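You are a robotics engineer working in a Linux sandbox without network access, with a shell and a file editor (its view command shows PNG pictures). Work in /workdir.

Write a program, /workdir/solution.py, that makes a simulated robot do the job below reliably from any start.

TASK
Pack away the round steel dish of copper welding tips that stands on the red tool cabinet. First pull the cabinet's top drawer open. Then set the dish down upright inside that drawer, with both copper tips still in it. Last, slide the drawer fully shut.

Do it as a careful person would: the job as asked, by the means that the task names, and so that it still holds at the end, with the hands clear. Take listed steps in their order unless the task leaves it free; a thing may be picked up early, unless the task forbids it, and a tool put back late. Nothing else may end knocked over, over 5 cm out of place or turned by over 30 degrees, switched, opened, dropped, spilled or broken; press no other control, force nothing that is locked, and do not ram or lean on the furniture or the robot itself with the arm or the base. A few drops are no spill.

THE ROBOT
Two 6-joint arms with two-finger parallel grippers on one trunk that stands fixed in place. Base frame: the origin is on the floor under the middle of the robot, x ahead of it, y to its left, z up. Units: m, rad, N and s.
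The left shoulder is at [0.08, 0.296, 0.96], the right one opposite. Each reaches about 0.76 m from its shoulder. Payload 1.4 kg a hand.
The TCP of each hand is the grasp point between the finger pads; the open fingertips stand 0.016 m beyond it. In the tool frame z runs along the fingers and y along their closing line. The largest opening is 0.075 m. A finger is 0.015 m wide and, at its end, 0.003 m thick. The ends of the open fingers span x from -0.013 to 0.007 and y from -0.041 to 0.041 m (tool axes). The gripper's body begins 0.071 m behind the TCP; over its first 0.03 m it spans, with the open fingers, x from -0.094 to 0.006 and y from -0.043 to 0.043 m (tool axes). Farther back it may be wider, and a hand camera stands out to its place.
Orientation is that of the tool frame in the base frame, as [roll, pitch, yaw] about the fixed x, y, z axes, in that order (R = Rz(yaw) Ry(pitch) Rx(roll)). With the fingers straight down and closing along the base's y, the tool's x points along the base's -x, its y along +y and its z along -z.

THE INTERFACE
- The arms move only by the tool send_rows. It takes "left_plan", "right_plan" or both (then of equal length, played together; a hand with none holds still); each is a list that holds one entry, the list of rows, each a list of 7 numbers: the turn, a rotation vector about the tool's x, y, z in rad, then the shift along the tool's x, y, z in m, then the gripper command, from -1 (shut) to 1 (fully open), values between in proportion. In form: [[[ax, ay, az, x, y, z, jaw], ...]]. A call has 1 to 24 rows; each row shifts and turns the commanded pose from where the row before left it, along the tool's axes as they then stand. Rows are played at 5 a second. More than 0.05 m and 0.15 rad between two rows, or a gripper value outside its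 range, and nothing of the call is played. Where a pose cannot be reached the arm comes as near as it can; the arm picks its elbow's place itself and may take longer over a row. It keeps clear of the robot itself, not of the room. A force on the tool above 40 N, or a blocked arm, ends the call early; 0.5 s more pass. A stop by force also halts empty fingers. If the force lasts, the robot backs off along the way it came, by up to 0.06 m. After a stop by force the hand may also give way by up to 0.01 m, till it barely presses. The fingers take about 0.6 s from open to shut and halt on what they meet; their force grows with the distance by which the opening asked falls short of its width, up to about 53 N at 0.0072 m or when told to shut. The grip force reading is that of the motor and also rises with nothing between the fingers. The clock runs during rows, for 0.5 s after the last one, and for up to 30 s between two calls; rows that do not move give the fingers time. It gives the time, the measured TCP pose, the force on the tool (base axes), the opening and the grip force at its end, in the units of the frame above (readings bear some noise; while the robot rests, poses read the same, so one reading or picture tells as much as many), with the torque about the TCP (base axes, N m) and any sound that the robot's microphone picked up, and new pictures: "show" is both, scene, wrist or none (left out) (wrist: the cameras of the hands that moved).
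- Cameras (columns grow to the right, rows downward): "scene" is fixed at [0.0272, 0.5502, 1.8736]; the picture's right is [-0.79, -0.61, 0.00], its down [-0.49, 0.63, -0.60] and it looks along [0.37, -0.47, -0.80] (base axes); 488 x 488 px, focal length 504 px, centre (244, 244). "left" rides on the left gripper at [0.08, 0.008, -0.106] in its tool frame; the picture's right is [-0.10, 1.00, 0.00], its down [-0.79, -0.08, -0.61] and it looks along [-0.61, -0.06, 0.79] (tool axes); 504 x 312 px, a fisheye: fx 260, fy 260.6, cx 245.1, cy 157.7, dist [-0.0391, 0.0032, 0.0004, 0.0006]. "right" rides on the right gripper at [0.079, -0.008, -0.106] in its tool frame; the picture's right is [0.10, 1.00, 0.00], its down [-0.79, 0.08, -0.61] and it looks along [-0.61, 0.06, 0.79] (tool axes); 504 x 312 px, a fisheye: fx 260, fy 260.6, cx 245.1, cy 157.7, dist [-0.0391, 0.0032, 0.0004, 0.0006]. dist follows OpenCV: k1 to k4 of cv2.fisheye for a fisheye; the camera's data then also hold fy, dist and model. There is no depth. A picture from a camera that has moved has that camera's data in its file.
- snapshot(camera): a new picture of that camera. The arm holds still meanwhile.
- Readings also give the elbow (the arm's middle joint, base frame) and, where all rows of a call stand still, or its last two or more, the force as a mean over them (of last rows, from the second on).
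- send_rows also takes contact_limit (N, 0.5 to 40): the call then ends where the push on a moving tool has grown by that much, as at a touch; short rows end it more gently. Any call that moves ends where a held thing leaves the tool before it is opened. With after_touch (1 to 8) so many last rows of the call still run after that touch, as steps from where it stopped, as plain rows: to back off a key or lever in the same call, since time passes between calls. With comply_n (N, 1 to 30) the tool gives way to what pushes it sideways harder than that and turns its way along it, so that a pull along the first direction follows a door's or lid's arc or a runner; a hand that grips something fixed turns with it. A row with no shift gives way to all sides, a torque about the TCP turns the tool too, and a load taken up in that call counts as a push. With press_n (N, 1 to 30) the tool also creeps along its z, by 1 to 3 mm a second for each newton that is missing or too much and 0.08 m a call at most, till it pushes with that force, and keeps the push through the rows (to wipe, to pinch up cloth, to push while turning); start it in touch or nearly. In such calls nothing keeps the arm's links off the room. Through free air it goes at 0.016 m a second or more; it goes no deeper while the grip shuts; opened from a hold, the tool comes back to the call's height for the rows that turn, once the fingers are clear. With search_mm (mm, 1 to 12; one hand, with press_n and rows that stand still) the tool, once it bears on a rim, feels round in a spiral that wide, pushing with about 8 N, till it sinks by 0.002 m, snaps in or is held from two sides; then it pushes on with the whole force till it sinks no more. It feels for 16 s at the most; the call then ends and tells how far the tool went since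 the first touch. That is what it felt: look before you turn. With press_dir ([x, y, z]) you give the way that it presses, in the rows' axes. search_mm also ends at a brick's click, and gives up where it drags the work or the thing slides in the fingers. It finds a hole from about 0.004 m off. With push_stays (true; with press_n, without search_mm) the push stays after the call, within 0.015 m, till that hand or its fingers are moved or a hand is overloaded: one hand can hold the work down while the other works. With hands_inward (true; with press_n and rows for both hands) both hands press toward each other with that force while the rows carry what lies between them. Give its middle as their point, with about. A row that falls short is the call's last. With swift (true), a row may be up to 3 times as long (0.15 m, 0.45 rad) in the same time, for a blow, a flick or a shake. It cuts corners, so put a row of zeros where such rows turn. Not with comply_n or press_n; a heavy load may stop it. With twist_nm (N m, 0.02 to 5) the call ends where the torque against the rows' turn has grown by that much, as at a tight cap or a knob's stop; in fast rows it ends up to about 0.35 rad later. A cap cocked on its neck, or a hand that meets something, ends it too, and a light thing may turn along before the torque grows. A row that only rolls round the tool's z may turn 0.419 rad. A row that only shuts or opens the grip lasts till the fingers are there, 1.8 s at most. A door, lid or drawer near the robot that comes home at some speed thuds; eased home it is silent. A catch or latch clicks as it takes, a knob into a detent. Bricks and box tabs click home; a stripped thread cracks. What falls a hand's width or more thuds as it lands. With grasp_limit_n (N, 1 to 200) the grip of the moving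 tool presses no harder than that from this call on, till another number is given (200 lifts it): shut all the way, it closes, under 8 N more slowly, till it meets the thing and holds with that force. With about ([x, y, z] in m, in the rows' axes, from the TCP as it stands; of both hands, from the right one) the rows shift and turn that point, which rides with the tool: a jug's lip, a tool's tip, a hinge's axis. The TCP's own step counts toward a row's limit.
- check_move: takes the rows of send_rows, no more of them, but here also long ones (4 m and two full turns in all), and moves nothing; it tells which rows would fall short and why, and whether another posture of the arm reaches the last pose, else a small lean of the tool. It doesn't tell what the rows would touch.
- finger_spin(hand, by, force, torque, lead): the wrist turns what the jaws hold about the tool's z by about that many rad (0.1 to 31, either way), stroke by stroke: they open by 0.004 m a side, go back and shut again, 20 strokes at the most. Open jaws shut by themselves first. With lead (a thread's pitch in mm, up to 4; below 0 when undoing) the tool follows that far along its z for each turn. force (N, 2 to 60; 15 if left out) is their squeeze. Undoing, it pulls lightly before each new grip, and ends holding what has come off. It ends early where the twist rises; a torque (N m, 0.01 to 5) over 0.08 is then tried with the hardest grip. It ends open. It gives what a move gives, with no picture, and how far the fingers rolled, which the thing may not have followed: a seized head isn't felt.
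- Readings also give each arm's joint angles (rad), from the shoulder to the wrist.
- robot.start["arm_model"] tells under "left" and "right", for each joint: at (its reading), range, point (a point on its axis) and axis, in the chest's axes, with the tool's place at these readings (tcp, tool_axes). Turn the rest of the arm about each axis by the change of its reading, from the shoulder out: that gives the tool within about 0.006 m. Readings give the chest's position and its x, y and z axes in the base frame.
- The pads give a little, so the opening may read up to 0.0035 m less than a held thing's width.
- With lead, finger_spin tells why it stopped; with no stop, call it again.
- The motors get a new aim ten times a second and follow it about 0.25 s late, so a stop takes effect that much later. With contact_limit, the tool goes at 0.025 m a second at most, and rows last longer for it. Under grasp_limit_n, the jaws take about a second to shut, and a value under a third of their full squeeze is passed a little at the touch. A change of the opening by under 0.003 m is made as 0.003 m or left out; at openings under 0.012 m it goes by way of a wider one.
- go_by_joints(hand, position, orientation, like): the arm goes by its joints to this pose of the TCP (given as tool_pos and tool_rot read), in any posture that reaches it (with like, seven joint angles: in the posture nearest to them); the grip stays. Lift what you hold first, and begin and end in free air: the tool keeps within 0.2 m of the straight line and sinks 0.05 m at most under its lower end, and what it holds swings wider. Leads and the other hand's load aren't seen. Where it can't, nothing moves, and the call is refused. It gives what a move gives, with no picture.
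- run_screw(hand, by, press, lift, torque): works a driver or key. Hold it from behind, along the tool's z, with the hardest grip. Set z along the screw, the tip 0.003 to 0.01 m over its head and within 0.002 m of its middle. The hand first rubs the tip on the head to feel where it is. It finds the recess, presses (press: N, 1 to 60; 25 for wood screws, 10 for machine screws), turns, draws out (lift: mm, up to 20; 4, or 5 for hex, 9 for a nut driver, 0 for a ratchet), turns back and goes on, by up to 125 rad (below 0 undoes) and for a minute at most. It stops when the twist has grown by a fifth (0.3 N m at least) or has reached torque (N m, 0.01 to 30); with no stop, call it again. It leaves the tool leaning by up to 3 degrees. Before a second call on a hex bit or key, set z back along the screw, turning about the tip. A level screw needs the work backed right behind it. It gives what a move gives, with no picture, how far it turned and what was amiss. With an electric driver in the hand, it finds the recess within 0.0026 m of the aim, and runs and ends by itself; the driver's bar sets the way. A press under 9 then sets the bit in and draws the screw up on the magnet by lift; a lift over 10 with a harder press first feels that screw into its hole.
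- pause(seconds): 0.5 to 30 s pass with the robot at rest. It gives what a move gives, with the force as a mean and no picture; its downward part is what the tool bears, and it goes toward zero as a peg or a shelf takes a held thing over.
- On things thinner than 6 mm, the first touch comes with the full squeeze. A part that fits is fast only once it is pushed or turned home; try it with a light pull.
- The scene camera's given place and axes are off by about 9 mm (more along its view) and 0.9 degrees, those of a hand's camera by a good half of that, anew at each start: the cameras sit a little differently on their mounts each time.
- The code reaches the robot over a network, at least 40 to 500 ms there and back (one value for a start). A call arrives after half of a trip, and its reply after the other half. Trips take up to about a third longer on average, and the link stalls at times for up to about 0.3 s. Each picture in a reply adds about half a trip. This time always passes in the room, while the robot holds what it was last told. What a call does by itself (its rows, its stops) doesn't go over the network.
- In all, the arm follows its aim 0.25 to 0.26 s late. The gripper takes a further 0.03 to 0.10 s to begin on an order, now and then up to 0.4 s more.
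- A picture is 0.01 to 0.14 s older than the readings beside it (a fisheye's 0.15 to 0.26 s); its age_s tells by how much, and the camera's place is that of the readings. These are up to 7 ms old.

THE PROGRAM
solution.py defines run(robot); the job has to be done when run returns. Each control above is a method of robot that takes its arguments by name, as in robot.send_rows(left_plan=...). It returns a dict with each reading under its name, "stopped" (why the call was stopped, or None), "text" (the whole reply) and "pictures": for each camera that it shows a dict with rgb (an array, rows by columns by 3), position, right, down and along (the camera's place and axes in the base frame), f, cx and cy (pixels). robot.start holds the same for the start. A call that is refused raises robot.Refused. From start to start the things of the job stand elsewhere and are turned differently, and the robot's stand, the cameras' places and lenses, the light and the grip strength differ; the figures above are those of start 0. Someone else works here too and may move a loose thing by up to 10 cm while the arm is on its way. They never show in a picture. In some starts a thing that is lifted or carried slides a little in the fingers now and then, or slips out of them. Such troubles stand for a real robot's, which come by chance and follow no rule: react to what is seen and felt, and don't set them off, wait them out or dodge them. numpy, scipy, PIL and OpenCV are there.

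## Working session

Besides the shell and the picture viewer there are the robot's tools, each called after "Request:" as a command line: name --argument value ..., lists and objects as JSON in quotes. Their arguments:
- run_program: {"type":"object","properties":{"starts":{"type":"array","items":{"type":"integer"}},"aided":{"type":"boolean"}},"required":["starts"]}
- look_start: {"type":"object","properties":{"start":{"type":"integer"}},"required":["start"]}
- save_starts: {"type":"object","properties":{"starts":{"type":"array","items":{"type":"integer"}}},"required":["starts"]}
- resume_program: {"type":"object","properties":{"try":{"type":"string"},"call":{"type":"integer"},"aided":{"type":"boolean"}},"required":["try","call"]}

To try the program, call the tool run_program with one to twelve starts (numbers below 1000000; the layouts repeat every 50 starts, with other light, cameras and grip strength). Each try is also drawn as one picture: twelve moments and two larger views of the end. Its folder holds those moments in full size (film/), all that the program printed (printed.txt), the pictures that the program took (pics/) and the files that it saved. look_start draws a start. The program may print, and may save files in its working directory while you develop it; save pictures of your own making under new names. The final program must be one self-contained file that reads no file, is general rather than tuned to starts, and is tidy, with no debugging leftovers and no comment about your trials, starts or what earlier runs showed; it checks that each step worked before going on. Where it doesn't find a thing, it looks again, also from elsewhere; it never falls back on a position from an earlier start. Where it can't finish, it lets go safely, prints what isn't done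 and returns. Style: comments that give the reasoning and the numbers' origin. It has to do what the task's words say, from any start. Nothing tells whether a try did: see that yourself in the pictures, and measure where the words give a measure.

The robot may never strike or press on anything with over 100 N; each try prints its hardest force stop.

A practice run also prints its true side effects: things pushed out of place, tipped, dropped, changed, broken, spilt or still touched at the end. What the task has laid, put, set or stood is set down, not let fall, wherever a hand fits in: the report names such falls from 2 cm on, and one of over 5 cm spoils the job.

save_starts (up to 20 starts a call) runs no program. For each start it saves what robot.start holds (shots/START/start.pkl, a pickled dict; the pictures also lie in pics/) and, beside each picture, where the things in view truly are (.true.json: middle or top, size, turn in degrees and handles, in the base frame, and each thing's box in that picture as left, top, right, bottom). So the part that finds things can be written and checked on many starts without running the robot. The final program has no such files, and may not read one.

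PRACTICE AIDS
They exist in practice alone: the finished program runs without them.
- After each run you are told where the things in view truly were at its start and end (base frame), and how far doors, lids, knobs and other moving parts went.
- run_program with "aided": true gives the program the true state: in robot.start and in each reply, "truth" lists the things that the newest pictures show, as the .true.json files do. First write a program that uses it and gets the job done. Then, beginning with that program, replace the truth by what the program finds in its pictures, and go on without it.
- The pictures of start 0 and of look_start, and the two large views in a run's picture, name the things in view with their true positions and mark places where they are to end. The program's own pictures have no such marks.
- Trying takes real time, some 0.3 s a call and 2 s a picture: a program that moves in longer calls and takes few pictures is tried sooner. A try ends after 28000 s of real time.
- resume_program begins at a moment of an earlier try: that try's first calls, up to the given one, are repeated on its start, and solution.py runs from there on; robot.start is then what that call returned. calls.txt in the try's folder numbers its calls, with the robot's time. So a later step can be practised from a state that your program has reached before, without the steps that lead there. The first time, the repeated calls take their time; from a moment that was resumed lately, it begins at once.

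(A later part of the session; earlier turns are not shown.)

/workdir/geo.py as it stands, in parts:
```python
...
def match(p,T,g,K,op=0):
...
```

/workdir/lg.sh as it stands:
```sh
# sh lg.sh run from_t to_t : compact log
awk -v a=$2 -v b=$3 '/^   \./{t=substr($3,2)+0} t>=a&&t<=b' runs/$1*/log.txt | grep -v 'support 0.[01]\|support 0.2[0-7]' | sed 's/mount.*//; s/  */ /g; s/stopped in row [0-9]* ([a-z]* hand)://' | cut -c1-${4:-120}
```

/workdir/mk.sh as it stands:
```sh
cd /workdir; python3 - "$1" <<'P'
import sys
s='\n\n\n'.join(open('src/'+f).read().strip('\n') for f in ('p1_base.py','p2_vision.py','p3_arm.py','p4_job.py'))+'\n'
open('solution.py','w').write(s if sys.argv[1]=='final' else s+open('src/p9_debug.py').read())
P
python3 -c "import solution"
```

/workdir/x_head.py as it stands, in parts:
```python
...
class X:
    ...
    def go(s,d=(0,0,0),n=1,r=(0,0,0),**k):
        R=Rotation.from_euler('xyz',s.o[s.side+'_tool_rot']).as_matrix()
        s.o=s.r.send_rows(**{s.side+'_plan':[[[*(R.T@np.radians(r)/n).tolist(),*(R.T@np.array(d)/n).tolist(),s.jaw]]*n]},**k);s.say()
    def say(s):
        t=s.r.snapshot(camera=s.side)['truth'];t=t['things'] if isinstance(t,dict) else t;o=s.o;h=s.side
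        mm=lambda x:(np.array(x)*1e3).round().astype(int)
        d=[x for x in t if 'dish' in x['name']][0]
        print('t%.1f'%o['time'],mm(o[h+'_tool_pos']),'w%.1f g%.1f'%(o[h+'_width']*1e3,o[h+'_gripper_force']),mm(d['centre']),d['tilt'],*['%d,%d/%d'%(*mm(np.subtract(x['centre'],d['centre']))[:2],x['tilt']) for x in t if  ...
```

View /workdir/pics/z633.png

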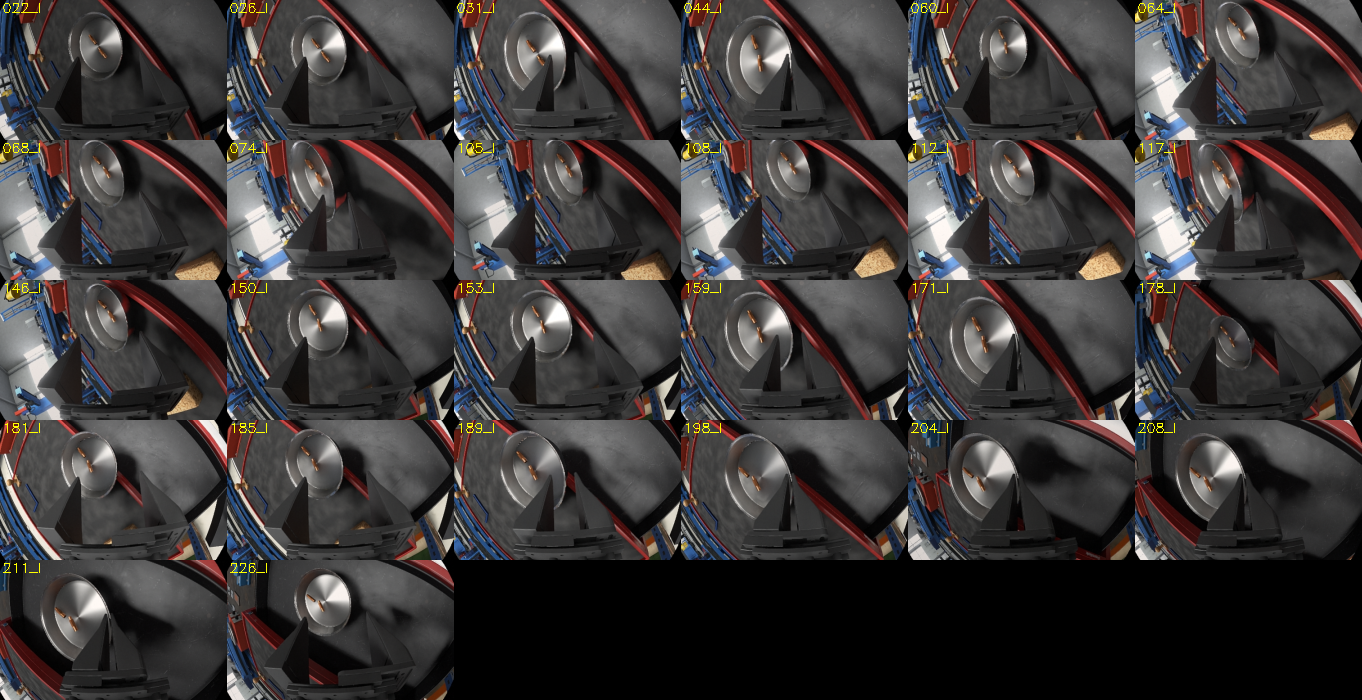

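Request:
run_program --starts '[637,638,639,640,641,643,644,645,646,647,648,649]'

```text
start 637: the program ran to its end; ended at 126 s after 76 calls; force stops 0; side effects: none; picture: runs/094_start637/film.png
truly, at the start (base frame, m): top tool cabinet drawer middle [0.673, 0.206, 0.872], slid to 0.0 (shut 0.0, open 0.375); steel parts dish middle [0.694, 0.156, 0.981], turned -45.0 degrees; sanding block middle [0.516, 0.332, 0.975], turned 45.0 degrees; new contact tip middle [0.68, 0.17, 0.977], turned -45.0 degrees; new contact tip middle [0.708, 0.142, 0.977], turned -45.0 degrees; second tool cabinet drawer middle [0.673, 0.206, 0.779], slid to 0.0 (shut 0.0, open 0.375); third tool cabinet drawer middle [0.673, 0.206, 0.685], slid to 0.0 (shut 0.0, open 0.375); vice handle middle [0.698, -0.603, 0.928], turned to 0.0 degrees (shut 0.0, open 8640.0); ink pad middle [0.927, 0.291, 0.966], turned -45.0 degrees
truly, at the end (base frame, m): top tool cabinet drawer middle [0.673, 0.206, 0.872], slid to 0.0 (shut 0.0, open 0.375); steel parts dish middle [0.722, 0.177, 0.873], turned -74.0 degrees; sanding block middle [0.516, 0.332, 0.975], turned 45.0 degrees; new contact tip middle [0.716, 0.196, 0.87], turned -74.0 degrees; new contact tip middle [0.725, 0.158, 0.87], turned -75.0 degrees; second tool cabinet drawer middle [0.673, 0.206, 0.779], slid to 0.0 (shut 0.0, open 0.375)
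truly, parts that move: top tool cabinet drawer slides from 0 (shut) to 375 (open) mm: 0 at the start, 0 to 260.8 on the way, 0 at the end; second tool cabinet drawer slides from 0 (shut) to 375 (open) mm: 0 at the start, 0 to 0 on the way, 0 at the end; third tool cabinet drawer slides from 0 (shut) to 375 (open) mm: 0 at the start, 0 to 0 on the way, 0 at the end; vice handle turns from 0 (shut) to 8640 (open) degrees: 0 at the start, 0 to 0 on the way, 0 at the end; fourth tool cabinet drawer slides from 0 (shut) to 375 (open) mm: 0 at the start, 0 to 0 on the way, 0 at the end
Done: the dish stands in the shut top drawer with both tips in it.

start 638: the program ran to its end; ended at 135 s after 60 calls; force stops 0; side effects: tip was pushed out of place; picture: runs/094_start638/film.png
truly, at the start (base frame, m): top tool cabinet drawer middle [0.673, 0.206, 0.872], slid to 0.0 (shut 0.0, open 0.375); steel parts dish middle [0.63, 0.176, 0.981], turned -45.0 degrees; sanding block middle [0.516, 0.332, 0.975], turned 45.0 degrees; new contact tip middle [0.616, 0.19, 0.977], turned -45.0 degrees; new contact tip middle [0.644, 0.162, 0.977], turned -45.0 degrees; second tool cabinet drawer middle [0.673, 0.206, 0.779], slid to 0.0 (shut 0.0, open 0.375); ink pad middle [0.863, 0.31, 0.966], turned -45.0 degrees; third tool cabinet drawer middle [0.673, 0.206, 0.685], slid to 0.0 (shut 0.0, open 0.375); vice handle middle [0.698, -0.603, 0.928], turned to 0.0 degrees (shut 0.0, open 8640.0)
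truly, at the end (base frame, m): top tool cabinet drawer middle [0.673, 0.206, 0.872], slid to 0.0 (shut 0.0, open 0.375); steel parts dish middle [0.679, 0.233, 0.873], turned -56.0 degrees; sanding block middle [0.516, 0.332, 0.975], turned 45.0 degrees
truly, parts that move: top tool cabinet drawer slides from 0 (shut) to 375 (open) mm: 0 at the start, 0 to 266.6 on the way, 0 at the end; second tool cabinet drawer slides from 0 (shut) to 375 (open) mm: 0 at the start, 0 to 0 on the way, 0 at the end; third tool cabinet drawer slides from 0 (shut) to 375 (open) mm: 0 at the start, 0 to 0 on the way, 0 at the end; vice handle turns from 0 (shut) to 8640 (open) degrees: 0 at the start, 0 to 0 on the way, 0 at the end; fourth tool cabinet drawer slides from 0 (shut) to 375 (open) mm: 0 at the start, 0 to 0 on the way, 0 at the end
Not done: set the dish down. It slipped from the fingers and fell into the drawer, where it stands upright with both tips in it; the drawer is shut.

start 639: the program ran to its end; ended at 8 s after 2 calls; force stops 0; side effects: none; picture: runs/094_start639/film.png
truly, at the start (base frame, m): top tool cabinet drawer middle [0.33, 0.671, 0.872], slid to 0.0 (shut 0.0, open 0.375); steel parts dish middle [0.38, 0.69, 0.981], turned 0.0 degrees; second tool cabinet drawer middle [0.33, 0.671, 0.779], slid to 0.0 (shut 0.0, open 0.375); third tool cabinet drawer middle [0.33, 0.671, 0.685], slid to 0.0 (shut 0.0, open 0.375)
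truly, at the end (base frame, m): top tool cabinet drawer middle [0.33, 0.671, 0.872], slid to 0.0 (shut 0.0, open 0.375); steel parts dish middle [0.38, 0.69, 0.981], turned 0.0 degrees; sanding block middle [0.13, 0.65, 0.975], turned 90.0 degrees
truly, parts that move: top tool cabinet drawer slides from 0 (shut) to 375 (open) mm: 0 at the start, 0 to 0 on the way, 0 at the end; second tool cabinet drawer slides from 0 (shut) to 375 (open) mm: 0 at the start, 0 to 0 on the way, 0 at the end; third tool cabinet drawer slides from 0 (shut) to 375 (open) mm: 0 at the start, 0 to 0 on the way, 0 at the end
Not done: pull the top drawer open; set the dish down in it with both tips; slide the drawer shut (the robot's own beam lets the drawer out by 0.11 m only, too little for the dish).

start 640: the program ran to its end; ended at 125 s after 73 calls; force stops 0; side effects: none; picture: runs/094_start640/film.png
truly, at the start (base frame, m): top tool cabinet drawer middle [0.743, 0.135, 0.872], slid to 0.0 (shut 0.0, open 0.375); steel parts dish middle [0.686, 0.12, 0.981], turned -45.0 degrees; sanding block middle [0.587, 0.262, 0.975], turned 45.0 degrees; parts bin middle [0.297, 0.579, 0.86], turned -49.0 degrees; new contact tip middle [0.672, 0.134, 0.977], turned -45.0 degrees; new contact tip middle [0.7, 0.106, 0.977], turned -45.0 degrees
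truly, at the end (base frame, m): top tool cabinet drawer middle [0.743, 0.135, 0.872], slid to 0.0 (shut 0.0, open 0.375); steel parts dish middle [0.723, 0.175, 0.873], turned -57.0 degrees; sanding block middle [0.587, 0.262, 0.975], turned 45.0 degrees
truly, parts that move: top tool cabinet drawer slides from 0 (shut) to 375 (open) mm: 0 at the start, 0 to 268.4 on the way, 0 at the end; second tool cabinet drawer slides from 0 (shut) to 375 (open) mm: 0 at the start, 0 to 0 on the way, 0 at the end; third tool cabinet drawer slides from 0 (shut) to 375 (open) mm: 0 at the start, 0 to 0 on the way, 0 at the end; fourth tool cabinet drawer slides from 0 (shut) to 375 (open) mm: 0 at the start, 0 to 0 on the way, 0 at the end
Done: the dish stands in the shut top drawer with both tips in it.

start 641: the program ran to its end; ended at 115 s after 70 calls; force stops 0; side effects: none; picture: runs/094_start641/film.png
truly, at the start (base frame, m): top tool cabinet drawer middle [0.673, 0.206, 0.872], slid to 0.0 (shut 0.0, open 0.375); steel parts dish middle [0.631, 0.175, 0.981], turned -45.0 degrees; sanding block middle [0.516, 0.332, 0.975], turned 45.0 degrees; new contact tip middle [0.617, 0.19, 0.977], turned -45.0 degrees; new contact tip middle [0.645, 0.161, 0.977], turned -45.0 degrees; second tool cabinet drawer middle [0.673, 0.206, 0.779], slid to 0.0 (shut 0.0, open 0.375); ink pad middle [0.864, 0.31, 0.966], turned -45.0 degrees; third tool cabinet drawer middle [0.673, 0.206, 0.685], slid to 0.0 (shut 0.0, open 0.375); vice handle middle [0.698, -0.603, 0.928], turned to 0.0 degrees (shut 0.0, open 8640.0)
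truly, at the end (base frame, m): top tool cabinet drawer middle [0.673, 0.206, 0.872], slid to 0.0 (shut 0.0, open 0.375); steel parts dish middle [0.682, 0.208, 0.873], turned -62.0 degrees; sanding block middle [0.516, 0.332, 0.975], turned 45.0 degrees; new contact tip middle [0.673, 0.224, 0.87], turned -66.0 degrees; new contact tip middle [0.69, 0.189, 0.87], turned -65.0 degrees; second tool cabinet drawer middle [0.673, 0.206, 0.779], slid to 0.0 (shut 0.0, open 0.375)
truly, parts that move: top tool cabinet drawer slides from 0 (shut) to 375 (open) mm: 0 at the start, 0 to 261.1 on the way, 0 at the end; second tool cabinet drawer slides from 0 (shut) to 375 (open) mm: 0 at the start, 0 to 0 on the way, 0 at the end; third tool cabinet drawer slides from 0 (shut) to 375 (open) mm: 0 at the start, 0 to 0 on the way, 0 at the end; vice handle turns from 0 (shut) to 8640 (open) degrees: 0 at the start, 0 to 0 on the way, 0 at the end; fourth tool cabinet drawer slides from 0 (shut) to 375 (open) mm: 0 at the start, 0 to 0 on the way, 0 at the end
Done: the dish stands in the shut top drawer with both tips in it.

start 643: the program ran to its end; ended at 214 s after 143 calls; force stops 0; side effects: none; picture: runs/094_start643/film.png
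truly, at the start (base frame, m): top tool cabinet drawer middle [0.814, 0.206, 0.872], slid to 0.0 (shut 0.0, open 0.375); steel parts dish middle [0.783, 0.165, 0.981], turned -45.0 degrees; parts bin middle [0.368, 0.65, 0.86], turned -49.0 degrees; sanding block middle [0.658, 0.332, 0.975], turned 45.0 degrees
truly, at the end (base frame, m): top tool cabinet drawer middle [0.814, 0.206, 0.872], slid to -0.0 (shut 0.0, open 0.375); steel parts dish middle [0.784, 0.266, 0.873], turned -74.0 degrees; sanding block middle [0.658, 0.332, 0.975], turned 45.0 degrees
truly, parts that move: top tool cabinet drawer slides from 0 (shut) to 375 (open) mm: 0 at the start, 0 to 269 on the way, -0 at the end; second tool cabinet drawer slides from 0 (shut) to 375 (open) mm: 0 at the start, 0 to 0 on the way, 0 at the end; third tool cabinet drawer slides from 0 (shut) to 375 (open) mm: 0 at the start, 0 to 0 on the way, 0 at the end; fourth tool cabinet drawer slides from 0 (shut) to 375 (open) mm: 0 at the start, 0 to 0 on the way, 0 at the end
Done: the dish stands in the shut top drawer with both tips in it.

start 644: the program ran to its end; ended at 112 s after 64 calls; force stops 0; side effects: none; picture: runs/094_start644/film.png
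truly, at the start (base frame, m): top tool cabinet drawer middle [0.673, 0.206, 0.872], slid to 0.0 (shut 0.0, open 0.375); steel parts dish middle [0.6, 0.206, 0.981], turned -45.0 degrees; sanding block middle [0.516, 0.332, 0.975], turned 45.0 degrees; new contact tip middle [0.586, 0.22, 0.977], turned -45.0 degrees; new contact tip middle [0.614, 0.192, 0.977], turned -45.0 degrees; second tool cabinet drawer middle [0.673, 0.206, 0.779], slid to 0.0 (shut 0.0, open 0.375); ink pad middle [0.834, 0.34, 0.966], turned -45.0 degrees; third tool cabinet drawer middle [0.673, 0.206, 0.685], slid to 0.0 (shut 0.0, open 0.375); vice handle middle [0.698, -0.603, 0.928], turned to 0.0 degrees (shut 0.0, open 8640.0); rubber stamp middle [0.94, 0.262, 0.999], turned -45.0 degrees
truly, at the end (base frame, m): top tool cabinet drawer middle [0.673, 0.206, 0.872], slid to 0.0 (shut 0.0, open 0.375); steel parts dish middle [0.677, 0.218, 0.873], turned -64.0 degrees; sanding block middle [0.516, 0.332, 0.975], turned 45.0 degrees; new contact tip middle [0.668, 0.236, 0.87], turned -64.0 degrees; new contact tip middle [0.686, 0.2, 0.87], turned -63.0 degrees
truly, parts that move: top tool cabinet drawer slides from 0 (shut) to 375 (open) mm: 0 at the start, 0 to 260.8 on the way, 0 at the end; second tool cabinet drawer slides from 0 (shut) to 375 (open) mm: 0 at the start, 0 to 0 on the way, 0 at the end; third tool cabinet drawer slides from 0 (shut) to 375 (open) mm: 0 at the start, 0 to 0 on the way, 0 at the end; vice handle turns from 0 (shut) to 8640 (open) degrees: 0 at the start, 0 to 0 on the way, 0 at the end; fourth tool cabinet drawer slides from 0 (shut) to 375 (open) mm: 0 at the start, 0 to 0 on the way, 0 at the end
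Done: the dish stands in the shut top drawer with both tips in it.

start 645: the program ran to its end; ended at 131 s after 66 calls; force stops 0; side effects: none; picture: runs/094_start645/film.png
truly, at the start (base frame, m): top tool cabinet drawer middle [0.673, 0.206, 0.872], slid to 0.0 (shut 0.0, open 0.375); steel parts dish middle [0.585, 0.221, 0.981], turned -45.0 degrees; sanding block middle [0.516, 0.332, 0.975], turned 45.0 degrees; new contact tip middle [0.571, 0.235, 0.977], turned -45.0 degrees; new contact tip middle [0.6, 0.206, 0.977], turned -45.0 degrees; second tool cabinet drawer middle [0.673, 0.206, 0.779], slid to 0.0 (shut 0.0, open 0.375); ink pad middle [0.819, 0.355, 0.966], turned -45.0 degrees; third tool cabinet drawer middle [0.673, 0.206, 0.685], slid to 0.0 (shut 0.0, open 0.375); vice handle middle [0.698, -0.603, 0.928], turned to 0.0 degrees (shut 0.0, open 8640.0); rubber stamp middle [0.925, 0.277, 0.999], turned -45.0 degrees
truly, at the end (base frame, m): top tool cabinet drawer middle [0.673, 0.206, 0.872], slid to 0.0 (shut 0.0, open 0.375); steel parts dish middle [0.674, 0.219, 0.873], turned -70.0 degrees; sanding block middle [0.516, 0.332, 0.975], turned 45.0 degrees; new contact tip middle [0.667, 0.238, 0.87], turned -69.0 degrees; new contact tip middle [0.68, 0.201, 0.87], turned -69.0 degrees; second tool cabinet drawer middle [0.673, 0.206, 0.779], slid to 0.0 (shut 0.0, open 0.375)
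truly, parts that move: top tool cabinet drawer slides from 0 (shut) to 375 (open) mm: 0 at the start, 0 to 265.7 on the way, 0 at the end; second tool cabinet drawer slides from 0 (shut) to 375 (open) mm: 0 at the start, 0 to 0 on the way, 0 at the end; third tool cabinet drawer slides from 0 (shut) to 375 (open) mm: 0 at the start, 0 to 0 on the way, 0 at the end; vice handle turns from 0 (shut) to 8640 (open) degrees: 0 at the start, 0 to 0 on the way, 0 at the end; fourth tool cabinet drawer slides from 0 (shut) to 375 (open) mm: 0 at the start, 0 to 0 on the way, 0 at the end
Done: the dish stands in the shut top drawer with both tips in it.

start 646: the program ran to its end; ended at 111 s after 65 calls; force stops 0; side effects: none; picture: runs/094_start646/film.png
truly, at the start (base frame, m): top tool cabinet drawer middle [0.673, 0.206, 0.872], slid to 0.0 (shut 0.0, open 0.375); steel parts dish middle [0.624, 0.182, 0.981], turned -45.0 degrees; sanding block middle [0.516, 0.332, 0.975], turned 45.0 degrees; new contact tip middle [0.61, 0.196, 0.977], turned -45.0 degrees; new contact tip middle [0.639, 0.168, 0.977], turned -45.0 degrees; second tool cabinet drawer middle [0.673, 0.206, 0.779], slid to 0.0 (shut 0.0, open 0.375); ink pad middle [0.858, 0.316, 0.966], turned -45.0 degrees; third tool cabinet drawer middle [0.673, 0.206, 0.685], slid to 0.0 (shut 0.0, open 0.375); vice handle middle [0.698, -0.603, 0.928], turned to 0.0 degrees (shut 0.0, open 8640.0)
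truly, at the end (base frame, m): top tool cabinet drawer middle [0.673, 0.206, 0.872], slid to 0.0 (shut 0.0, open 0.375); steel parts dish middle [0.684, 0.213, 0.873], turned -63.0 degrees; sanding block middle [0.516, 0.332, 0.975], turned 45.0 degrees; new contact tip middle [0.675, 0.231, 0.87], turned -63.0 degrees; new contact tip middle [0.693, 0.196, 0.87], turned -63.0 degrees; second tool cabinet drawer middle [0.673, 0.206, 0.779], slid to 0.0 (shut 0.0, open 0.375)
truly, parts that move: top tool cabinet drawer slides from 0 (shut) to 375 (open) mm: 0 at the start, 0 to 267 on the way, 0 at the end; second tool cabinet drawer slides from 0 (shut) to 375 (open) mm: 0 at the start, 0 to 0 on the way, 0 at the end; third tool cabinet drawer slides from 0 (shut) to 375 (open) mm: 0 at the start, 0 to 0 on the way, 0 at the end; vice handle turns from 0 (shut) to 8640 (open) degrees: 0 at the start, 0 to 0 on the way, 0 at the end; fourth tool cabinet drawer slides from 0 (shut) to 375 (open) mm: 0 at the start, 0 to 0 on the way, 0 at the end
Done: the dish stands in the shut top drawer with both tips in it.

start 647: the program ran to its end; ended at 193 s after 102 calls; force stops 0; side effects: none; picture: runs/094_start647/film.png
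truly, at the start (base frame, m): top tool cabinet drawer middle [0.814, 0.206, 0.872], slid to 0.0 (shut 0.0, open 0.375); steel parts dish middle [0.783, 0.165, 0.981], turned -45.0 degrees; parts bin middle [0.368, 0.65, 0.86], turned -49.0 degrees; sanding block middle [0.658, 0.332, 0.975], turned 45.0 degrees
truly, at the end (base frame, m): top tool cabinet drawer middle [0.814, 0.206, 0.872], slid to -0.0 (shut 0.0, open 0.375); steel parts dish middle [0.794, 0.242, 0.873], turned -60.0 degrees; sanding block middle [0.658, 0.332, 0.975], turned 45.0 degrees
truly, parts that move: top tool cabinet drawer slides from 0 (shut) to 375 (open) mm: 0 at the start, 0 to 268.9 on the way, -0 at the end; second tool cabinet drawer slides from 0 (shut) to 375 (open) mm: 0 at the start, 0 to 0 on the way, 0 at the end; third tool cabinet drawer slides from 0 (shut) to 375 (open) mm: 0 at the start, 0 to 0 on the way, 0 at the end; fourth tool cabinet drawer slides from 0 (shut) to 375 (open) mm: 0 at the start, 0 to 0 on the way, 0 at the end
Done: the dish stands in the shut top drawer with both tips in it.

start 648: the program ran to its end; ended at 116 s after 63 calls; force stops 0; side effects: none; picture: runs/094_start648/film.png
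truly, at the start (base frame, m): top tool cabinet drawer middle [0.673, 0.206, 0.872], slid to 0.0 (shut 0.0, open 0.375); steel parts dish middle [0.6, 0.206, 0.981], turned -45.0 degrees; sanding block middle [0.516, 0.332, 0.975], turned 45.0 degrees; new contact tip middle [0.586, 0.22, 0.977], turned -45.0 degrees; new contact tip middle [0.614, 0.192, 0.977], turned -45.0 degrees; second tool cabinet drawer middle [0.673, 0.206, 0.779], slid to 0.0 (shut 0.0, open 0.375); ink pad middle [0.834, 0.34, 0.966], turned -45.0 degrees; third tool cabinet drawer middle [0.673, 0.206, 0.685], slid to 0.0 (shut 0.0, open 0.375); vice handle middle [0.698, -0.603, 0.928], turned to 0.0 degrees (shut 0.0, open 8640.0)
truly, at the end (base frame, m): top tool cabinet drawer middle [0.673, 0.206, 0.872], slid to 0.0 (shut 0.0, open 0.375); steel parts dish middle [0.681, 0.217, 0.873], turned -65.0 degrees; sanding block middle [0.516, 0.332, 0.975], turned 45.0 degrees; new contact tip middle [0.673, 0.235, 0.87], turned -65.0 degrees; new contact tip middle [0.689, 0.199, 0.87], turned -65.0 degrees; second tool cabinet drawer middle [0.673, 0.206, 0.779], slid to 0.0 (shut 0.0, open 0.375)
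truly, parts that move: top tool cabinet drawer slides from 0 (shut) to 375 (open) mm: 0 at the start, 0 to 259.8 on the way, 0 at the end; second tool cabinet drawer slides from 0 (shut) to 375 (open) mm: 0 at the start, 0 to 0 on the way, 0 at the end; third tool cabinet drawer slides from 0 (shut) to 375 (open) mm: 0 at the start, 0 to 0 on the way, 0 at the end; vice handle turns from 0 (shut) to 8640 (open) degrees: 0 at the start, 0 to 0 on the way, 0 at the end; fourth tool cabinet drawer slides from 0 (shut) to 375 (open) mm: 0 at the start, 0 to 0 on the way, 0 at the end
Done: the dish stands in the shut top drawer with both tips in it.

start 649: the program ran to its end; ended at 124 s after 68 calls; force stops 0; side effects: none; picture: runs/094_start649/film.png
truly, at the start (base frame, m): top tool cabinet drawer middle [0.673, 0.206, 0.872], slid to 0.0 (shut 0.0, open 0.375); steel parts dish middle [0.585, 0.221, 0.981], turned -45.0 degrees; sanding block middle [0.516, 0.332, 0.975], turned 45.0 degrees; new contact tip middle [0.571, 0.235, 0.977], turned -45.0 degrees; new contact tip middle [0.6, 0.206, 0.977], turned -45.0 degrees; second tool cabinet drawer middle [0.673, 0.206, 0.779], slid to 0.0 (shut 0.0, open 0.375); ink pad middle [0.819, 0.355, 0.966], turned -45.0 degrees; third tool cabinet drawer middle [0.673, 0.206, 0.685], slid to 0.0 (shut 0.0, open 0.375); vice handle middle [0.698, -0.603, 0.928], turned to 0.0 degrees (shut 0.0, open 8640.0); rubber stamp middle [0.925, 0.277, 0.999], turned -45.0 degrees
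truly, at the end (base frame, m): top tool cabinet drawer middle [0.673, 0.206, 0.872], slid to 0.0 (shut 0.0, open 0.375); steel parts dish middle [0.686, 0.205, 0.873], turned -75.0 degrees; sanding block middle [0.516, 0.332, 0.975], turned 45.0 degrees; new contact tip middle [0.681, 0.225, 0.87], turned -75.0 degrees; new contact tip middle [0.691, 0.186, 0.87], turned -75.0 degrees
truly, parts that move: top tool cabinet drawer slides from 0 (shut) to 375 (open) mm: 0 at the start, 0 to 265.7 on the way, 0 at the end; second tool cabinet drawer slides from 0 (shut) to 375 (open) mm: 0 at the start, 0 to 0 on the way, 0 at the end; third tool cabinet drawer slides from 0 (shut) to 375 (open) mm: 0 at the start, 0 to 0 on the way, 0 at the end; vice handle turns from 0 (shut) to 8640 (open) degrees: 0 at the start, 0 to 0 on the way, 0 at the end; fourth tool cabinet drawer slides from 0 (shut) to 375 (open) mm: 0 at the start, 0 to 0 on the way, 0 at the end
Done: the dish stands in the shut top drawer with both tips in it.
```

```bash
cd /workdir && cmp solution.py runs/094_start649/solution.py && cmp solution.py sol_final2.py && echo same-final; grep -c 'debug tail' solution.py; python3 - <<'E'
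import cv2,glob,numpy as np
ims=[];n=7
for r in ('638','643'):
    for f in [f for f in sorted(glob.glob('runs/094_start%s/pics/*left.png'%r))][1:]:
        im=cv2.resize(cv2.imread(f)[:250,40:440],None,fx=.48,fy=.48,interpolation=cv2.INTER_AREA);cv2.putText(im,r+' '+f.split('/')[-1][:3],(2,12),0,.45,(0,255,255),1);ims.append(im)
    while len(ims)%n: ims.append(ims[0]*0)
cv2.imwrite('pics/z638.png',np.vstack([np.hstack(ims[i:i+n]) for i in range(0,len(ims),n)]))
E
```

```text
same-final
0
```

View /workdir/pics/z638.png

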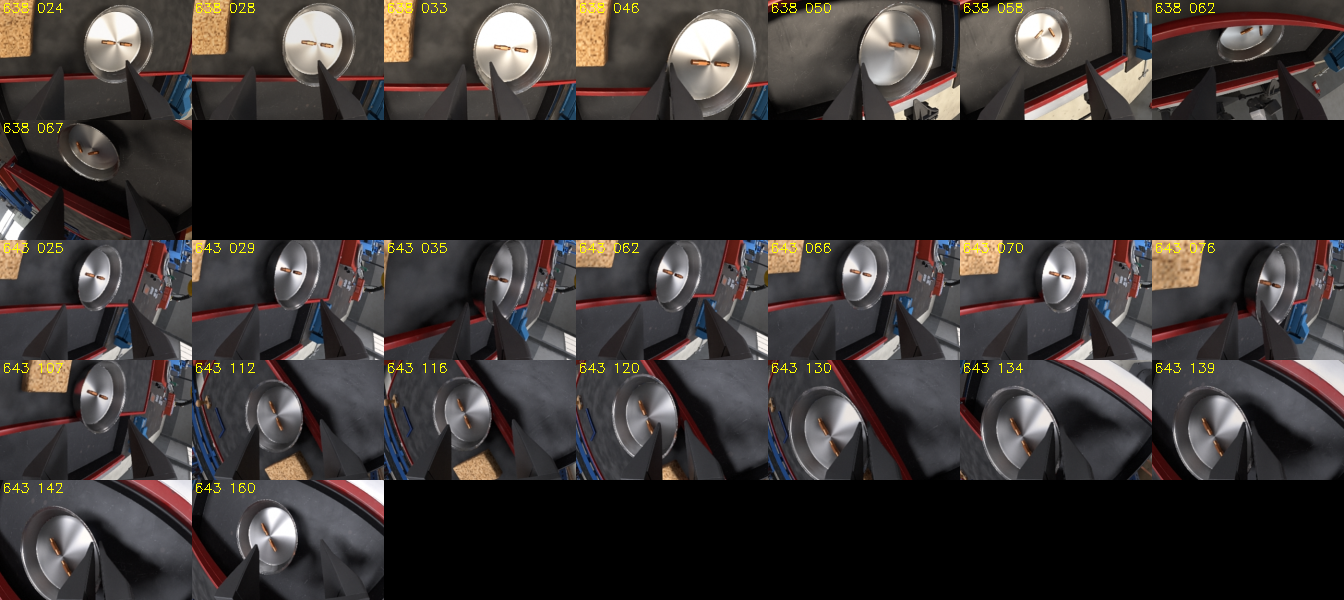

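```bash
cd /workdir && cat > sl2.py <<'E'
# carries by kind of pinch: slides, creep and losses
import glob,re,sys,numpy as np,collections
C=[]
for d in sorted(glob.glob('runs/0*')):
    if int(d[5:8])<int(sys.argv[1]): continue
    try: L=open(d+'/log.txt').read().split('\n')
    except: continue
    cur=None;pl=None
    for l in L:
        m=re.match(r'   \. \w t(\d+) d \[([^\]]*)\] at \[([^\]]*)\].* w(\S+) g(\d+)',l)
        if m:
            w=float(m[4]);g=int(m[5])
            if cur is None and g>30 and 1.2<w<14 and pl: cur=dict(run=d[5:],pl=pl,w=[w],h=[],lost=False)
            elif cur is not None:
                if w<1.2: cur['lost']=True
                elif w>20: C.append(cur);cur=None
                else: cur['w'].append(w)
        m=re.match(r'plan_pick .*az(\S+) flare(\S+) twist\S+ slant(\S+) roll(-?\d)',l)
        if m: pl=[float(x) for x in m.groups()]
        m=re.match(r'held r\S+ z(\S+) az\S+ flare(\S+) twist(\S+) slant(\S+)',l)
        if m and cur is not None: cur['h'].append([float(x) for x in m.groups()])
if __name__=='__main__':
  for name,key in (('roll,slant',lambda c:(int(c['pl'][3]),int(round(c['pl'][2]/6)*6))),('roll,w0',lambda c:(int(c['pl'][3]),int(np.digitize(c['w'][0],[3.3,5,6.6,8]))))):
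    G=collections.defaultdict(list)
    for c in C: G[key(c)].append(c)
    print(name)
    for k in sorted(G):
        g=G[k];print(' ',k,'n',len(g),'snap',sum(c['w'][0]-min(c['w'])>1.2 for c in g),'lost',sum(c['lost'] for c in g),'zend %.0f'%np.mean([c['h'][-1][0] for c in g if c['h']] or [0]),'w0 %.1f'%np.mean([c['w'][0] for c in g]))
E
python3 sl2.py 40
```

```text
roll,slant
  (-1, -42) n 3 snap 1 lost 0 zend 41 w0 10.7
  (-1, -36) n 4 snap 0 lost 0 zend 43 w0 10.2
  (-1, -24) n 1 snap 0 lost 0 zend 38 w0 4.9
  (-1, -18) n 5 snap 1 lost 0 zend 39 w0 4.6
  (-1, -12) n 26 snap 4 lost 2 zend 38 w0 4.2
  (-1, -6) n 10 snap 0 lost 0 zend 34 w0 5.3
  (-1, 0) n 4 snap 0 lost 0 zend 39 w0 2.5
  (-1, 6) n 1 snap 0 lost 0 zend 37 w0 2.9
  (-1, 24) n 1 snap 0 lost 0 zend 41 w0 2.5
  (-1, 30) n 1 snap 0 lost 1 zend 40 w0 2.3
  (-1, 36) n 1 snap 0 lost 0 zend 36 w0 2.6
  (1, -12) n 4 snap 0 lost 0 zend 38 w0 3.8
  (1, -6) n 3 snap 0 lost 0 zend 40 w0 4.1
  (1, 0) n 13 snap 0 lost 0 zend 38 w0 3.4
  (1, 6) n 3 snap 0 lost 0 zend 37 w0 5.3
  (1, 12) n 13 snap 0 lost 1 zend 36 w0 6.1
  (1, 18) n 17 snap 4 lost 1 zend 38 w0 6.4
  (1, 24) n 17 snap 3 lost 1 zend 38 w0 7.2
  (1, 30) n 23 snap 6 lost 0 zend 40 w0 7.6
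  (1, 36) n 5 snap 1 lost 0 zend 41 w0 8.8
roll,w0
  (-1, 0) n 11 snap 0 lost 1 zend 40 w0 2.6
  (-1, 1) n 26 snap 4 lost 2 zend 37 w0 4.1
  (-1, 2) n 11 snap 1 lost 0 zend 35 w0 5.5
  (-1, 3) n 2 snap 0 lost 0 zend 32 w0 6.7
  (-1, 4) n 7 snap 1 lost 0 zend 42 w0 10.4
  (1, 0) n 9 snap 0 lost 0 zend 40 w0 2.7
  (1, 1) n 12 snap 0 lost 0 zend 37 w0 4.2
  (1, 2) n 26 snap 4 lost 2 zend 38 w0 5.9
  (1, 3) n 35 snap 5 lost 0 zend 38 w0 7.2
  (1, 4) n 16 snap 5 lost 1 zend 40 w0 8.6
```

```bash
cd /workdir && wc -l x_head.py x_say.py drv1.py x_cyc*.py; cat x_head.py x_say.py | cut -c1-220; cat drv1.py | cut -c1-200 | head -30
```

```text
   13 x_head.py
   14 x_say.py
   43 drv1.py
   34 x_cyc.py
   44 x_cyc2.py
   47 x_cyc3.py
  195 total
import numpy as np
from scipy.spatial.transform import Rotation
class X:
    def __init__(s,robot,side='left'): s.r=robot;s.o=robot.start;s.side=side;s.jaw=-1
    def w(s,mm): s.jaw=2*mm/75-1
    def go(s,d=(0,0,0),n=1,r=(0,0,0),**k):
        R=Rotation.from_euler('xyz',s.o[s.side+'_tool_rot']).as_matrix()
        s.o=s.r.send_rows(**{s.side+'_plan':[[[*(R.T@np.radians(r)/n).tolist(),*(R.T@np.array(d)/n).tolist(),s.jaw]]*n]},**k);s.say()
    def say(s):
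        t=s.r.snapshot(camera=s.side)['truth'];t=t['things'] if isinstance(t,dict) else t;o=s.o;h=s.side
        mm=lambda x:(np.array(x)*1e3).round().astype(int)
        d=[x for x in t if 'dish' in x['name']][0]
        print('t%.1f'%o['time'],mm(o[h+'_tool_pos']),'w%.1f g%.1f'%(o[h+'_width']*1e3,o[h+'_gripper_force']),mm(d['centre']),d['tilt'],*['%d,%d/%d'%(*mm(np.subtract(x['centre'],d['centre']))[:2],x['tilt']) for x in t if 
import numpy as np
from scipy.spatial.transform import Rotation
class X:
    def __init__(s,robot,side='left'): s.r=robot;s.o=robot.start;s.side=side;s.jaw=-1
    def w(s,mm): s.jaw=2*mm/75-1
    def go(s,d=(0,0,0),n=1,r=(0,0,0),**k):
        R=Rotation.from_euler('xyz',s.o[s.side+'_tool_rot']).as_matrix()
        s.o=s.r.send_rows(**{s.side+'_plan':[[[*(R.T@np.radians(r)/n).tolist(),*(R.T@np.array(d)/n).tolist(),s.jaw]]*n]},**k);s.say()
    def say(s):
        t=s.r.snapshot(camera=s.side)['truth'];t=t['things'] if isinstance(t,dict) else t;o=s.o;h=s.side
        mm=lambda x:(np.array(x)*1e3).round().astype(int)
        d=[x for x in t if 'dish' in x['name']][0]
        print('t%.1f'%o['time'],mm(o[h+'_tool_pos']),'w%.1f g%.1f'%(o[h+'_width']*1e3,o[h+'_gripper_force']),mm(d['centre']),d['tilt'],*['%d,%d/%d'%(*mm(np.subtract(x['centre'],d['centre']))[:2],x['tilt']) for x in t if 
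def run(robot): X(robot).say()
import sys
s=open('solution.py').read()
a="(2.7 + 2 * lean ** 2 if dragging else 5 * lean + 40 * lean ** 2)"
assert a in s
s=s.replace(a,"(300*(lean-LEAN[0])**2 if dragging else np.inf)")
a="        steps = inverse(path[:-1]) @ path[1:]\n        moves"
s=s.replace(a,"        if TRACK[0] is not None: self.jaw=2*(self.opening+TRACK[0])/FULL_OPENING-1\n"+a)
a="        arm.set_opening(arm.opening + 0.0005, grasp_limit_n=200)\n"
s=s.replace(a,a+"        TRACK[0]=MODE[0];W0[0]=arm.opening\n")
s=s.replace("        self.drags_left -= 1\n","        TRACK[0]=None\n")
s+='''
LEAN=[0];TRACK=[None];MODE=[None];W0=[0]
_pd=Job.plan_drag
def _pd2(j,a):
    d=_pd(j,a)
    return d if d is None else unit(d)*.025
Job.plan_drag=_pd2
def _tr(j,a):
    t=j.robot.snapshot(camera=a.side)['truth'];t=t['things'] if isinstance(t,dict) else t
    d=[x for x in t if 'dish' in x['name']][0];c=np.array(d['centre'])
    return c,np.array([turn(-np.radians(d['yaw'])*UP)@(x['centre']-c) for x in t if 'tip' in x['name']]),[x['tilt'] for x in t if 'tip' in x['name']]
def _stow(j):
    import builtins;j.find_dish();out=[]
    S=%s
    k0=int(j.robot.start['left_contact_force'][0]*10+j.robot.start['left_contact_force'][1]*10)
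    for k in range(8):
        name,le,MODE[0]=S[(k+k0)%%len(S)];LEAN[0]=np.radians(le)
        try: p=j.plan_pick(j.arms[:1],.012)
        except Exception: break
        if p is None: break
```

```bash
cd /workdir && awk '$2>98 && $2<106' runs/092_start619/calls.txt | tr '\n' ';'; echo; awk '$2>111 && $2<121 || $2>155&&$2<168' runs/091_start600/calls.txt | tr '\n' ';'; echo; awk '$2>52 && $2<67' runs/089_start541/calls.txt | tr '\n' ';'; echo; sh lg.sh 092_start619 99 105 90 | grep -v 'fit_d\|locate'; sh lg.sh 091_start600 112 120 90| grep -v 'fit_d\|locate'; sh lg.sh 091_start600 156 167 90| grep -v 'fit_d\|locate'
```

```text
67 98.8 s send_rows;68 100.8 s send_rows;69 101.6 s send_rows;70 103.9 s send_rows;71 104.7 s send_rows;72 104.8 s snapshot;
72 111.8 s send_rows;73 114.1 s send_rows;74 115.0 s send_rows;75 116.9 s send_rows;76 118.8 s send_rows;77 119.8 s send_rows;78 119.9 s snapshot;102 156.5 s send_rows;103 157.9 s send_rows;104 159.8 s send_rows;105 161.1 s send_rows;106 162.1 s send_rows;107 162.3 s snapshot;108 166.9 s send_rows;
28 53.2 s send_rows;29 54.5 s send_rows;30 56.3 s send_rows;31 57.3 s send_rows;32 58.0 s send_rows;33 58.1 s snapshot;34 62.2 s send_rows;35 63.0 s send_rows;36 63.0 s snapshot;37 66.0 s send_rows;
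 . l t99 d [ 0 0 -9] at [ 38 56 995] F [ 1 -2 2] w27.8 g0 x0.1 sl 16 
 . l t101 d [0 0 0] at [ 39 54 995] F [ 3 -3 2] w7.4 g52 x1.3 sl 16 
 . l t102 d [0 0 0] at [ 39 54 995] F [ 2 -3 2] w7.2 g52 x0.1 sl 16 
 . l t104 d [-4 6 51] at [ 33 64 1024] F [ 3 -4 0] w2.4 g52 x0.6 sl 16 
 . l t105 d [0 0 0] at [ 33 64 1024] F [ 3 -4 1] w2.4 g52 x0.1 sl 16 
held r69.2 z43.2 az151 flare25.6 twist-9.7 slant29.5 roll1
 . l t112 d [ 1 -1 4] at [ 49 40 992] F [-2 1 -2] w28.2 g0 x0.2 sl 23 
 . l t114 d [0 0 0] at [ 50 40 994] F [-6 5 1] w5.9 g48 x1.6 sl 24 
 . l t115 d [0 0 0] at [ 49 40 994] F [-2 2 0] w5.9 g48 x0.2 sl 24 
 . l t117 d [-3 4 51] at [ 41 52 1010] F [ 0 -1 -5] w5.9 g48 x0.2 sl 23 
 . l t119 d [-1 1 17] at [ 39 54 1039] F [ 7 -7 2] w2.5 g54 x1.0 sl 23 
 . l t120 d [0 0 0] at [ 39 54 1038] F [ 2 -3 -1] w2.5 g53 x0.3 sl 23 
held r68.2 z43.1 az155 flare25.3 twist-5.1 slant19.6 roll1
 . l t156 d [0 0 0] at [ 64 28 991] F [ 1 -1 1] w6.8 g19 x1.6 sl 25 
 . l t158 d [0 0 0] at [ 63 28 991] F [1 0 1] w6.5 g46 x0.7 sl 25 
 . l t160 d [-3 4 54] at [ 54 40 1004] F [-3 3 -7] w6.5 g46 x0.2 sl 24 
 . l t161 d [-1 2 23] at [ 52 42 1028] F [ 6 -9 1] w6.5 g45 x0.2 sl 24 
 . l t162 d [0 0 0] at [ 52 42 1028] F [ 4 -5 -2] w6.5 g45 x0.3 sl 24 
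held r69.8 z35.3 az157 flare20.7 twist-11.4 slant20.5 roll1
 . l t167 d [-196 8 3] at [ -87 37 1048] F [ 0 -1 0] w0.0 g30 x0.4 sl 34 ['heard: thud', '
held NOTHING
```

```bash
cd /workdir && cp x_head.py solution.py && cat >> solution.py <<'E'

def run(robot):
    x=X(robot);x.say()
    for _ in range(4): x.go((0,0.001,0.016),3)
    x.go((-.03,-.03,0),2);x.go((.03,.03,0),2)
E
```

```text
(no output)
```

Request:
resume_program --try "092_start619" --call 69 --aided true

```text
start 619: the program ran to its end; ended at 110 s after 13 calls; force stops 0; side effects: tip dish is still touched; cabinet drawer6 is still touched; picture: runs/095_start619/film.png
truly, at the start (base frame, m): top tool cabinet drawer middle [0.708, 0.171, 0.872], slid to 0.0 (shut 0.0, open 0.375); steel parts dish middle [0.731, 0.075, 0.981], turned -45.0 degrees; sanding block middle [0.552, 0.297, 0.975], turned 45.0 degrees; new contact tip middle [0.717, 0.089, 0.977], turned -45.0 degrees; new contact tip middle [0.745, 0.061, 0.977], turned -45.0 degrees; second tool cabinet drawer middle [0.708, 0.171, 0.779], slid to 0.0 (shut 0.0, open 0.375); third tool cabinet drawer middle [0.708, 0.171, 0.685], slid to 0.0 (shut 0.0, open 0.375); parts bin middle [0.262, 0.614, 0.86], turned -49.0 degrees
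truly, at the end (base frame, m): top tool cabinet drawer middle [0.519, -0.019, 0.872], slid to 0.2676 (shut 0.0, open 0.375); steel parts dish middle [0.639, 0.141, 0.996], turned -36.0 degrees; top tool cabinet drawer inside top [0.582, 0.045, 0.852], turned -45.0 degrees; new contact tip middle [0.632, 0.148, 0.994], turned -37.0 degrees; new contact tip middle [0.656, 0.132, 0.99], turned -34.0 degrees; sanding block middle [0.552, 0.297, 0.975], turned 45.0 degrees; second tool cabinet drawer middle [0.708, 0.171, 0.779], slid to 0.0 (shut 0.0, open 0.375); third tool cabinet drawer middle [0.708, 0.171, 0.685], slid to 0.0 (shut 0.0, open 0.375); ink pad middle [0.964, 0.209, 0.966], turned -45.0 degrees
truly, parts that move: top tool cabinet drawer slides from 0 (shut) to 375 (open) mm: 0 at the start, 0 to 267.6 on the way, 267.6 at the end; second tool cabinet drawer slides from 0 (shut) to 375 (open) mm: 0 at the start, 0 to 0 on the way, 0 at the end; third tool cabinet drawer slides from 0 (shut) to 375 (open) mm: 0 at the start, 0 to 0 on the way, 0 at the end; fourth tool cabinet drawer slides from 0 (shut) to 375 (open) mm: 0 at the start, 0 to 0 on the way, 0 at the end
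t101.6 [ 585  117 1004] w7.2 g51.7 [650 140 982] 2 -10,7/2 18,-9/2 
t102.9 [ 581  119 1006] w7.2 g51.6 [644 142 982] 2 -11,7/2 17,-9/2 
t104.8 [ 578  121 1021] w4.6 g52.1 [646 137 984] 4 -6,6/4 18,-10/4 
t106.1 [ 573  124 1028] w4.6 g51.9 [640 138 988] 7 -7,7/7 17,-10/7 
t107.4 [ 572  124 1044] w4.6 g51.9 [ 638  139 1003] 7 -6,7/7 17,-10/7 
t108.5 [ 546   97 1036] w4.6 g51.8 [613 114 994] 8 -6,6/8 17,-10/8 
t109.6 [ 574  126 1039] w4.6 g51.8 [638 142 994] 8 -6,6/8 18,-10/8
```

```bash
cd /workdir && cp x_head.py solution.py && cat >> solution.py <<'E'

def run(robot):
    x=X(robot);x.say()
    for _ in range(5): x.go((0,0,-0.022),2)
E
grep -n snapshot runs/094_start638/calls.txt | cut -d: -f2 | tr '\n' ';'
```

```text
5 13.3 s snapshot;8 16.8 s snapshot;15 33.1 s snapshot;18 42.1 s snapshot;21 48.3 s snapshot;25 55.0 s snapshot;35 71.7 s snapshot;38 77.9 s snapshot;44 87.7 s snapshot;47 94.1 s snapshot;51 105.3 s snapshot;60 134.5 s snapshot;
```

Request:
resume_program --try "089_start541" --call 36 --aided true

```text
start 541: the program ran to its end; ended at 68 s after 11 calls; force stops 0; side effects: tip was pushed out of place; cabinet drawer6 is still touched; picture: runs/096_start541/film.png
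truly, at the start (base frame, m): top tool cabinet drawer middle [0.673, 0.206, 0.872], slid to 0.0 (shut 0.0, open 0.375); steel parts dish middle [0.631, 0.175, 0.981], turned -45.0 degrees; sanding block middle [0.516, 0.332, 0.975], turned 45.0 degrees; new contact tip middle [0.617, 0.19, 0.977], turned -45.0 degrees; new contact tip middle [0.645, 0.161, 0.977], turned -45.0 degrees; second tool cabinet drawer middle [0.673, 0.206, 0.779], slid to 0.0 (shut 0.0, open 0.375); ink pad middle [0.864, 0.31, 0.966], turned -45.0 degrees; third tool cabinet drawer middle [0.673, 0.206, 0.685], slid to 0.0 (shut 0.0, open 0.375); vice handle middle [0.698, -0.603, 0.928], turned to 0.0 degrees (shut 0.0, open 8640.0)
truly, at the end (base frame, m): top tool cabinet drawer middle [0.49, 0.023, 0.872], slid to 0.2587 (shut 0.0, open 0.375); steel parts dish middle [0.513, 0.055, 0.873], turned -58.0 degrees; top tool cabinet drawer inside top [0.553, 0.086, 0.852], turned -45.0 degrees; new contact tip middle [0.487, 0.023, 0.869], turned -61.0 degrees; new contact tip middle [0.527, 0.006, 0.87], turned 40.0 degrees; sanding block middle [0.516, 0.332, 0.975], turned 45.0 degrees; second tool cabinet drawer middle [0.673, 0.206, 0.779], slid to 0.0 (shut 0.0, open 0.375); third tool cabinet drawer middle [0.673, 0.206, 0.685], slid to 0.0 (shut 0.0, open 0.375); fourth tool cabinet drawer middle [0.673, 0.206, 0.592], slid to 0.0 (shut 0.0, open 0.375)
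truly, parts that move: top tool cabinet drawer slides from 0 (shut) to 375 (open) mm: 0 at the start, 0 to 258.7 on the way, 258.7 at the end; second tool cabinet drawer slides from 0 (shut) to 375 (open) mm: 0 at the start, 0 to 0 on the way, 0 at the end; third tool cabinet drawer slides from 0 (shut) to 375 (open) mm: 0 at the start, 0 to 0 on the way, 0 at the end; vice handle turns from 0 (shut) to 8640 (open) degrees: 0 at the start, 0 to 0 on the way, 0 at the end; fourth tool cabinet drawer slides from 0 (shut) to 375 (open) mm: 0 at the start, 0 to 0 on the way, 0 at the end
t63.0 [ 459   98 1025] w2.2 g51.9 [ 507   39 1001] 13 -10,-28/13 6,-51/13 
t64.2 [ 463   95 1008] w0.0 g40.0 [513  55 873] 0 -26,-32/0 8,-57/84 
t65.2 [ 467   93 1013] w0.0 g40.3 [513  55 873] 0 -26,-32/0 14,-49/60 : the held thing left the tool; 
t66.2 [468  93 994] w0.0 g40.9 [513  55 873] 0 -26,-32/0 14,-49/60 
t67.3 [468  93 976] w0.0 g39.9 [513  55 873] 0 -26,-32/0 14,-49/60 
t68.3 [468  93 954] w0.0 g40.2 [513  55 873] 0 -26,-32/0 14,-49/60
```

```bash
cd /workdir && cp x_head.py solution.py && cat >> solution.py <<'E'

def run(robot):
    x=X(robot);x.say()
    for _ in range(6): x.go((0,0,0),3)
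E
```

```text
(no output)
```

Request:
resume_program --try "089_start541" --call 36 --aided true

```text
start 541: the program ran to its end; ended at 71 s after 13 calls; force stops 0; side effects: tip dish is still touched; cabinet drawer6 is still touched; picture: runs/097_start541/film.png
truly, at the start (base frame, m): top tool cabinet drawer middle [0.673, 0.206, 0.872], slid to 0.0 (shut 0.0, open 0.375); steel parts dish middle [0.631, 0.175, 0.981], turned -45.0 degrees; sanding block middle [0.516, 0.332, 0.975], turned 45.0 degrees; new contact tip middle [0.617, 0.19, 0.977], turned -45.0 degrees; new contact tip middle [0.645, 0.161, 0.977], turned -45.0 degrees; second tool cabinet drawer middle [0.673, 0.206, 0.779], slid to 0.0 (shut 0.0, open 0.375); ink pad middle [0.864, 0.31, 0.966], turned -45.0 degrees; third tool cabinet drawer middle [0.673, 0.206, 0.685], slid to 0.0 (shut 0.0, open 0.375); vice handle middle [0.698, -0.603, 0.928], turned to 0.0 degrees (shut 0.0, open 8640.0)
truly, at the end (base frame, m): top tool cabinet drawer middle [0.49, 0.023, 0.872], slid to 0.2589 (shut 0.0, open 0.375); steel parts dish middle [0.507, 0.039, 1.001], turned -58.0 degrees; top tool cabinet drawer inside top [0.553, 0.086, 0.852], turned -45.0 degrees; new contact tip middle [0.496, 0.011, 0.992], turned -60.0 degrees; new contact tip middle [0.512, -0.012, 0.992], turned -21.0 degrees; sanding block middle [0.516, 0.332, 0.975], turned 45.0 degrees; second tool cabinet drawer middle [0.673, 0.206, 0.779], slid to 0.0 (shut 0.0, open 0.375); third tool cabinet drawer middle [0.673, 0.206, 0.685], slid to 0.0 (shut 0.0, open 0.375)
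truly, parts that move: top tool cabinet drawer slides from 0 (shut) to 375 (open) mm: 0 at the start, 0 to 258.9 on the way, 258.9 at the end; second tool cabinet drawer slides from 0 (shut) to 375 (open) mm: 0 at the start, 0 to 0 on the way, 0 at the end; third tool cabinet drawer slides from 0 (shut) to 375 (open) mm: 0 at the start, 0 to 0 on the way, 0 at the end; vice handle turns from 0 (shut) to 8640 (open) degrees: 0 at the start, 0 to 0 on the way, 0 at the end
t63.0 [ 459   98 1025] w2.2 g52.1 [ 507   39 1001] 13 -10,-28/13 6,-51/13 
t64.4 [ 459   98 1025] w2.2 g52.0 [ 507   39 1001] 13 -11,-28/13 6,-51/13 
t65.6 [ 459   98 1025] w2.2 g52.2 [ 507   39 1001] 13 -11,-28/13 6,-51/13 
t66.9 [ 459   98 1025] w2.2 g52.0 [ 507   39 1001] 13 -11,-28/13 6,-51/13 
t68.1 [ 458   98 1025] w2.2 g52.2 [ 507   39 1001] 13 -11,-28/13 6,-51/13 
t69.4 [ 458   98 1025] w2.2 g52.1 [ 507   39 1001] 13 -11,-28/13 6,-51/13 
t70.7 [ 458   98 1025] w2.5 g51.6 [ 507   39 1001] 13 -11,-28/13 5,-51/13
```

```bash
cd /workdir && sh mk.sh final && cmp solution.py runs/094_start649/solution.py && echo "final build restored"
```

```text
final build restored
```

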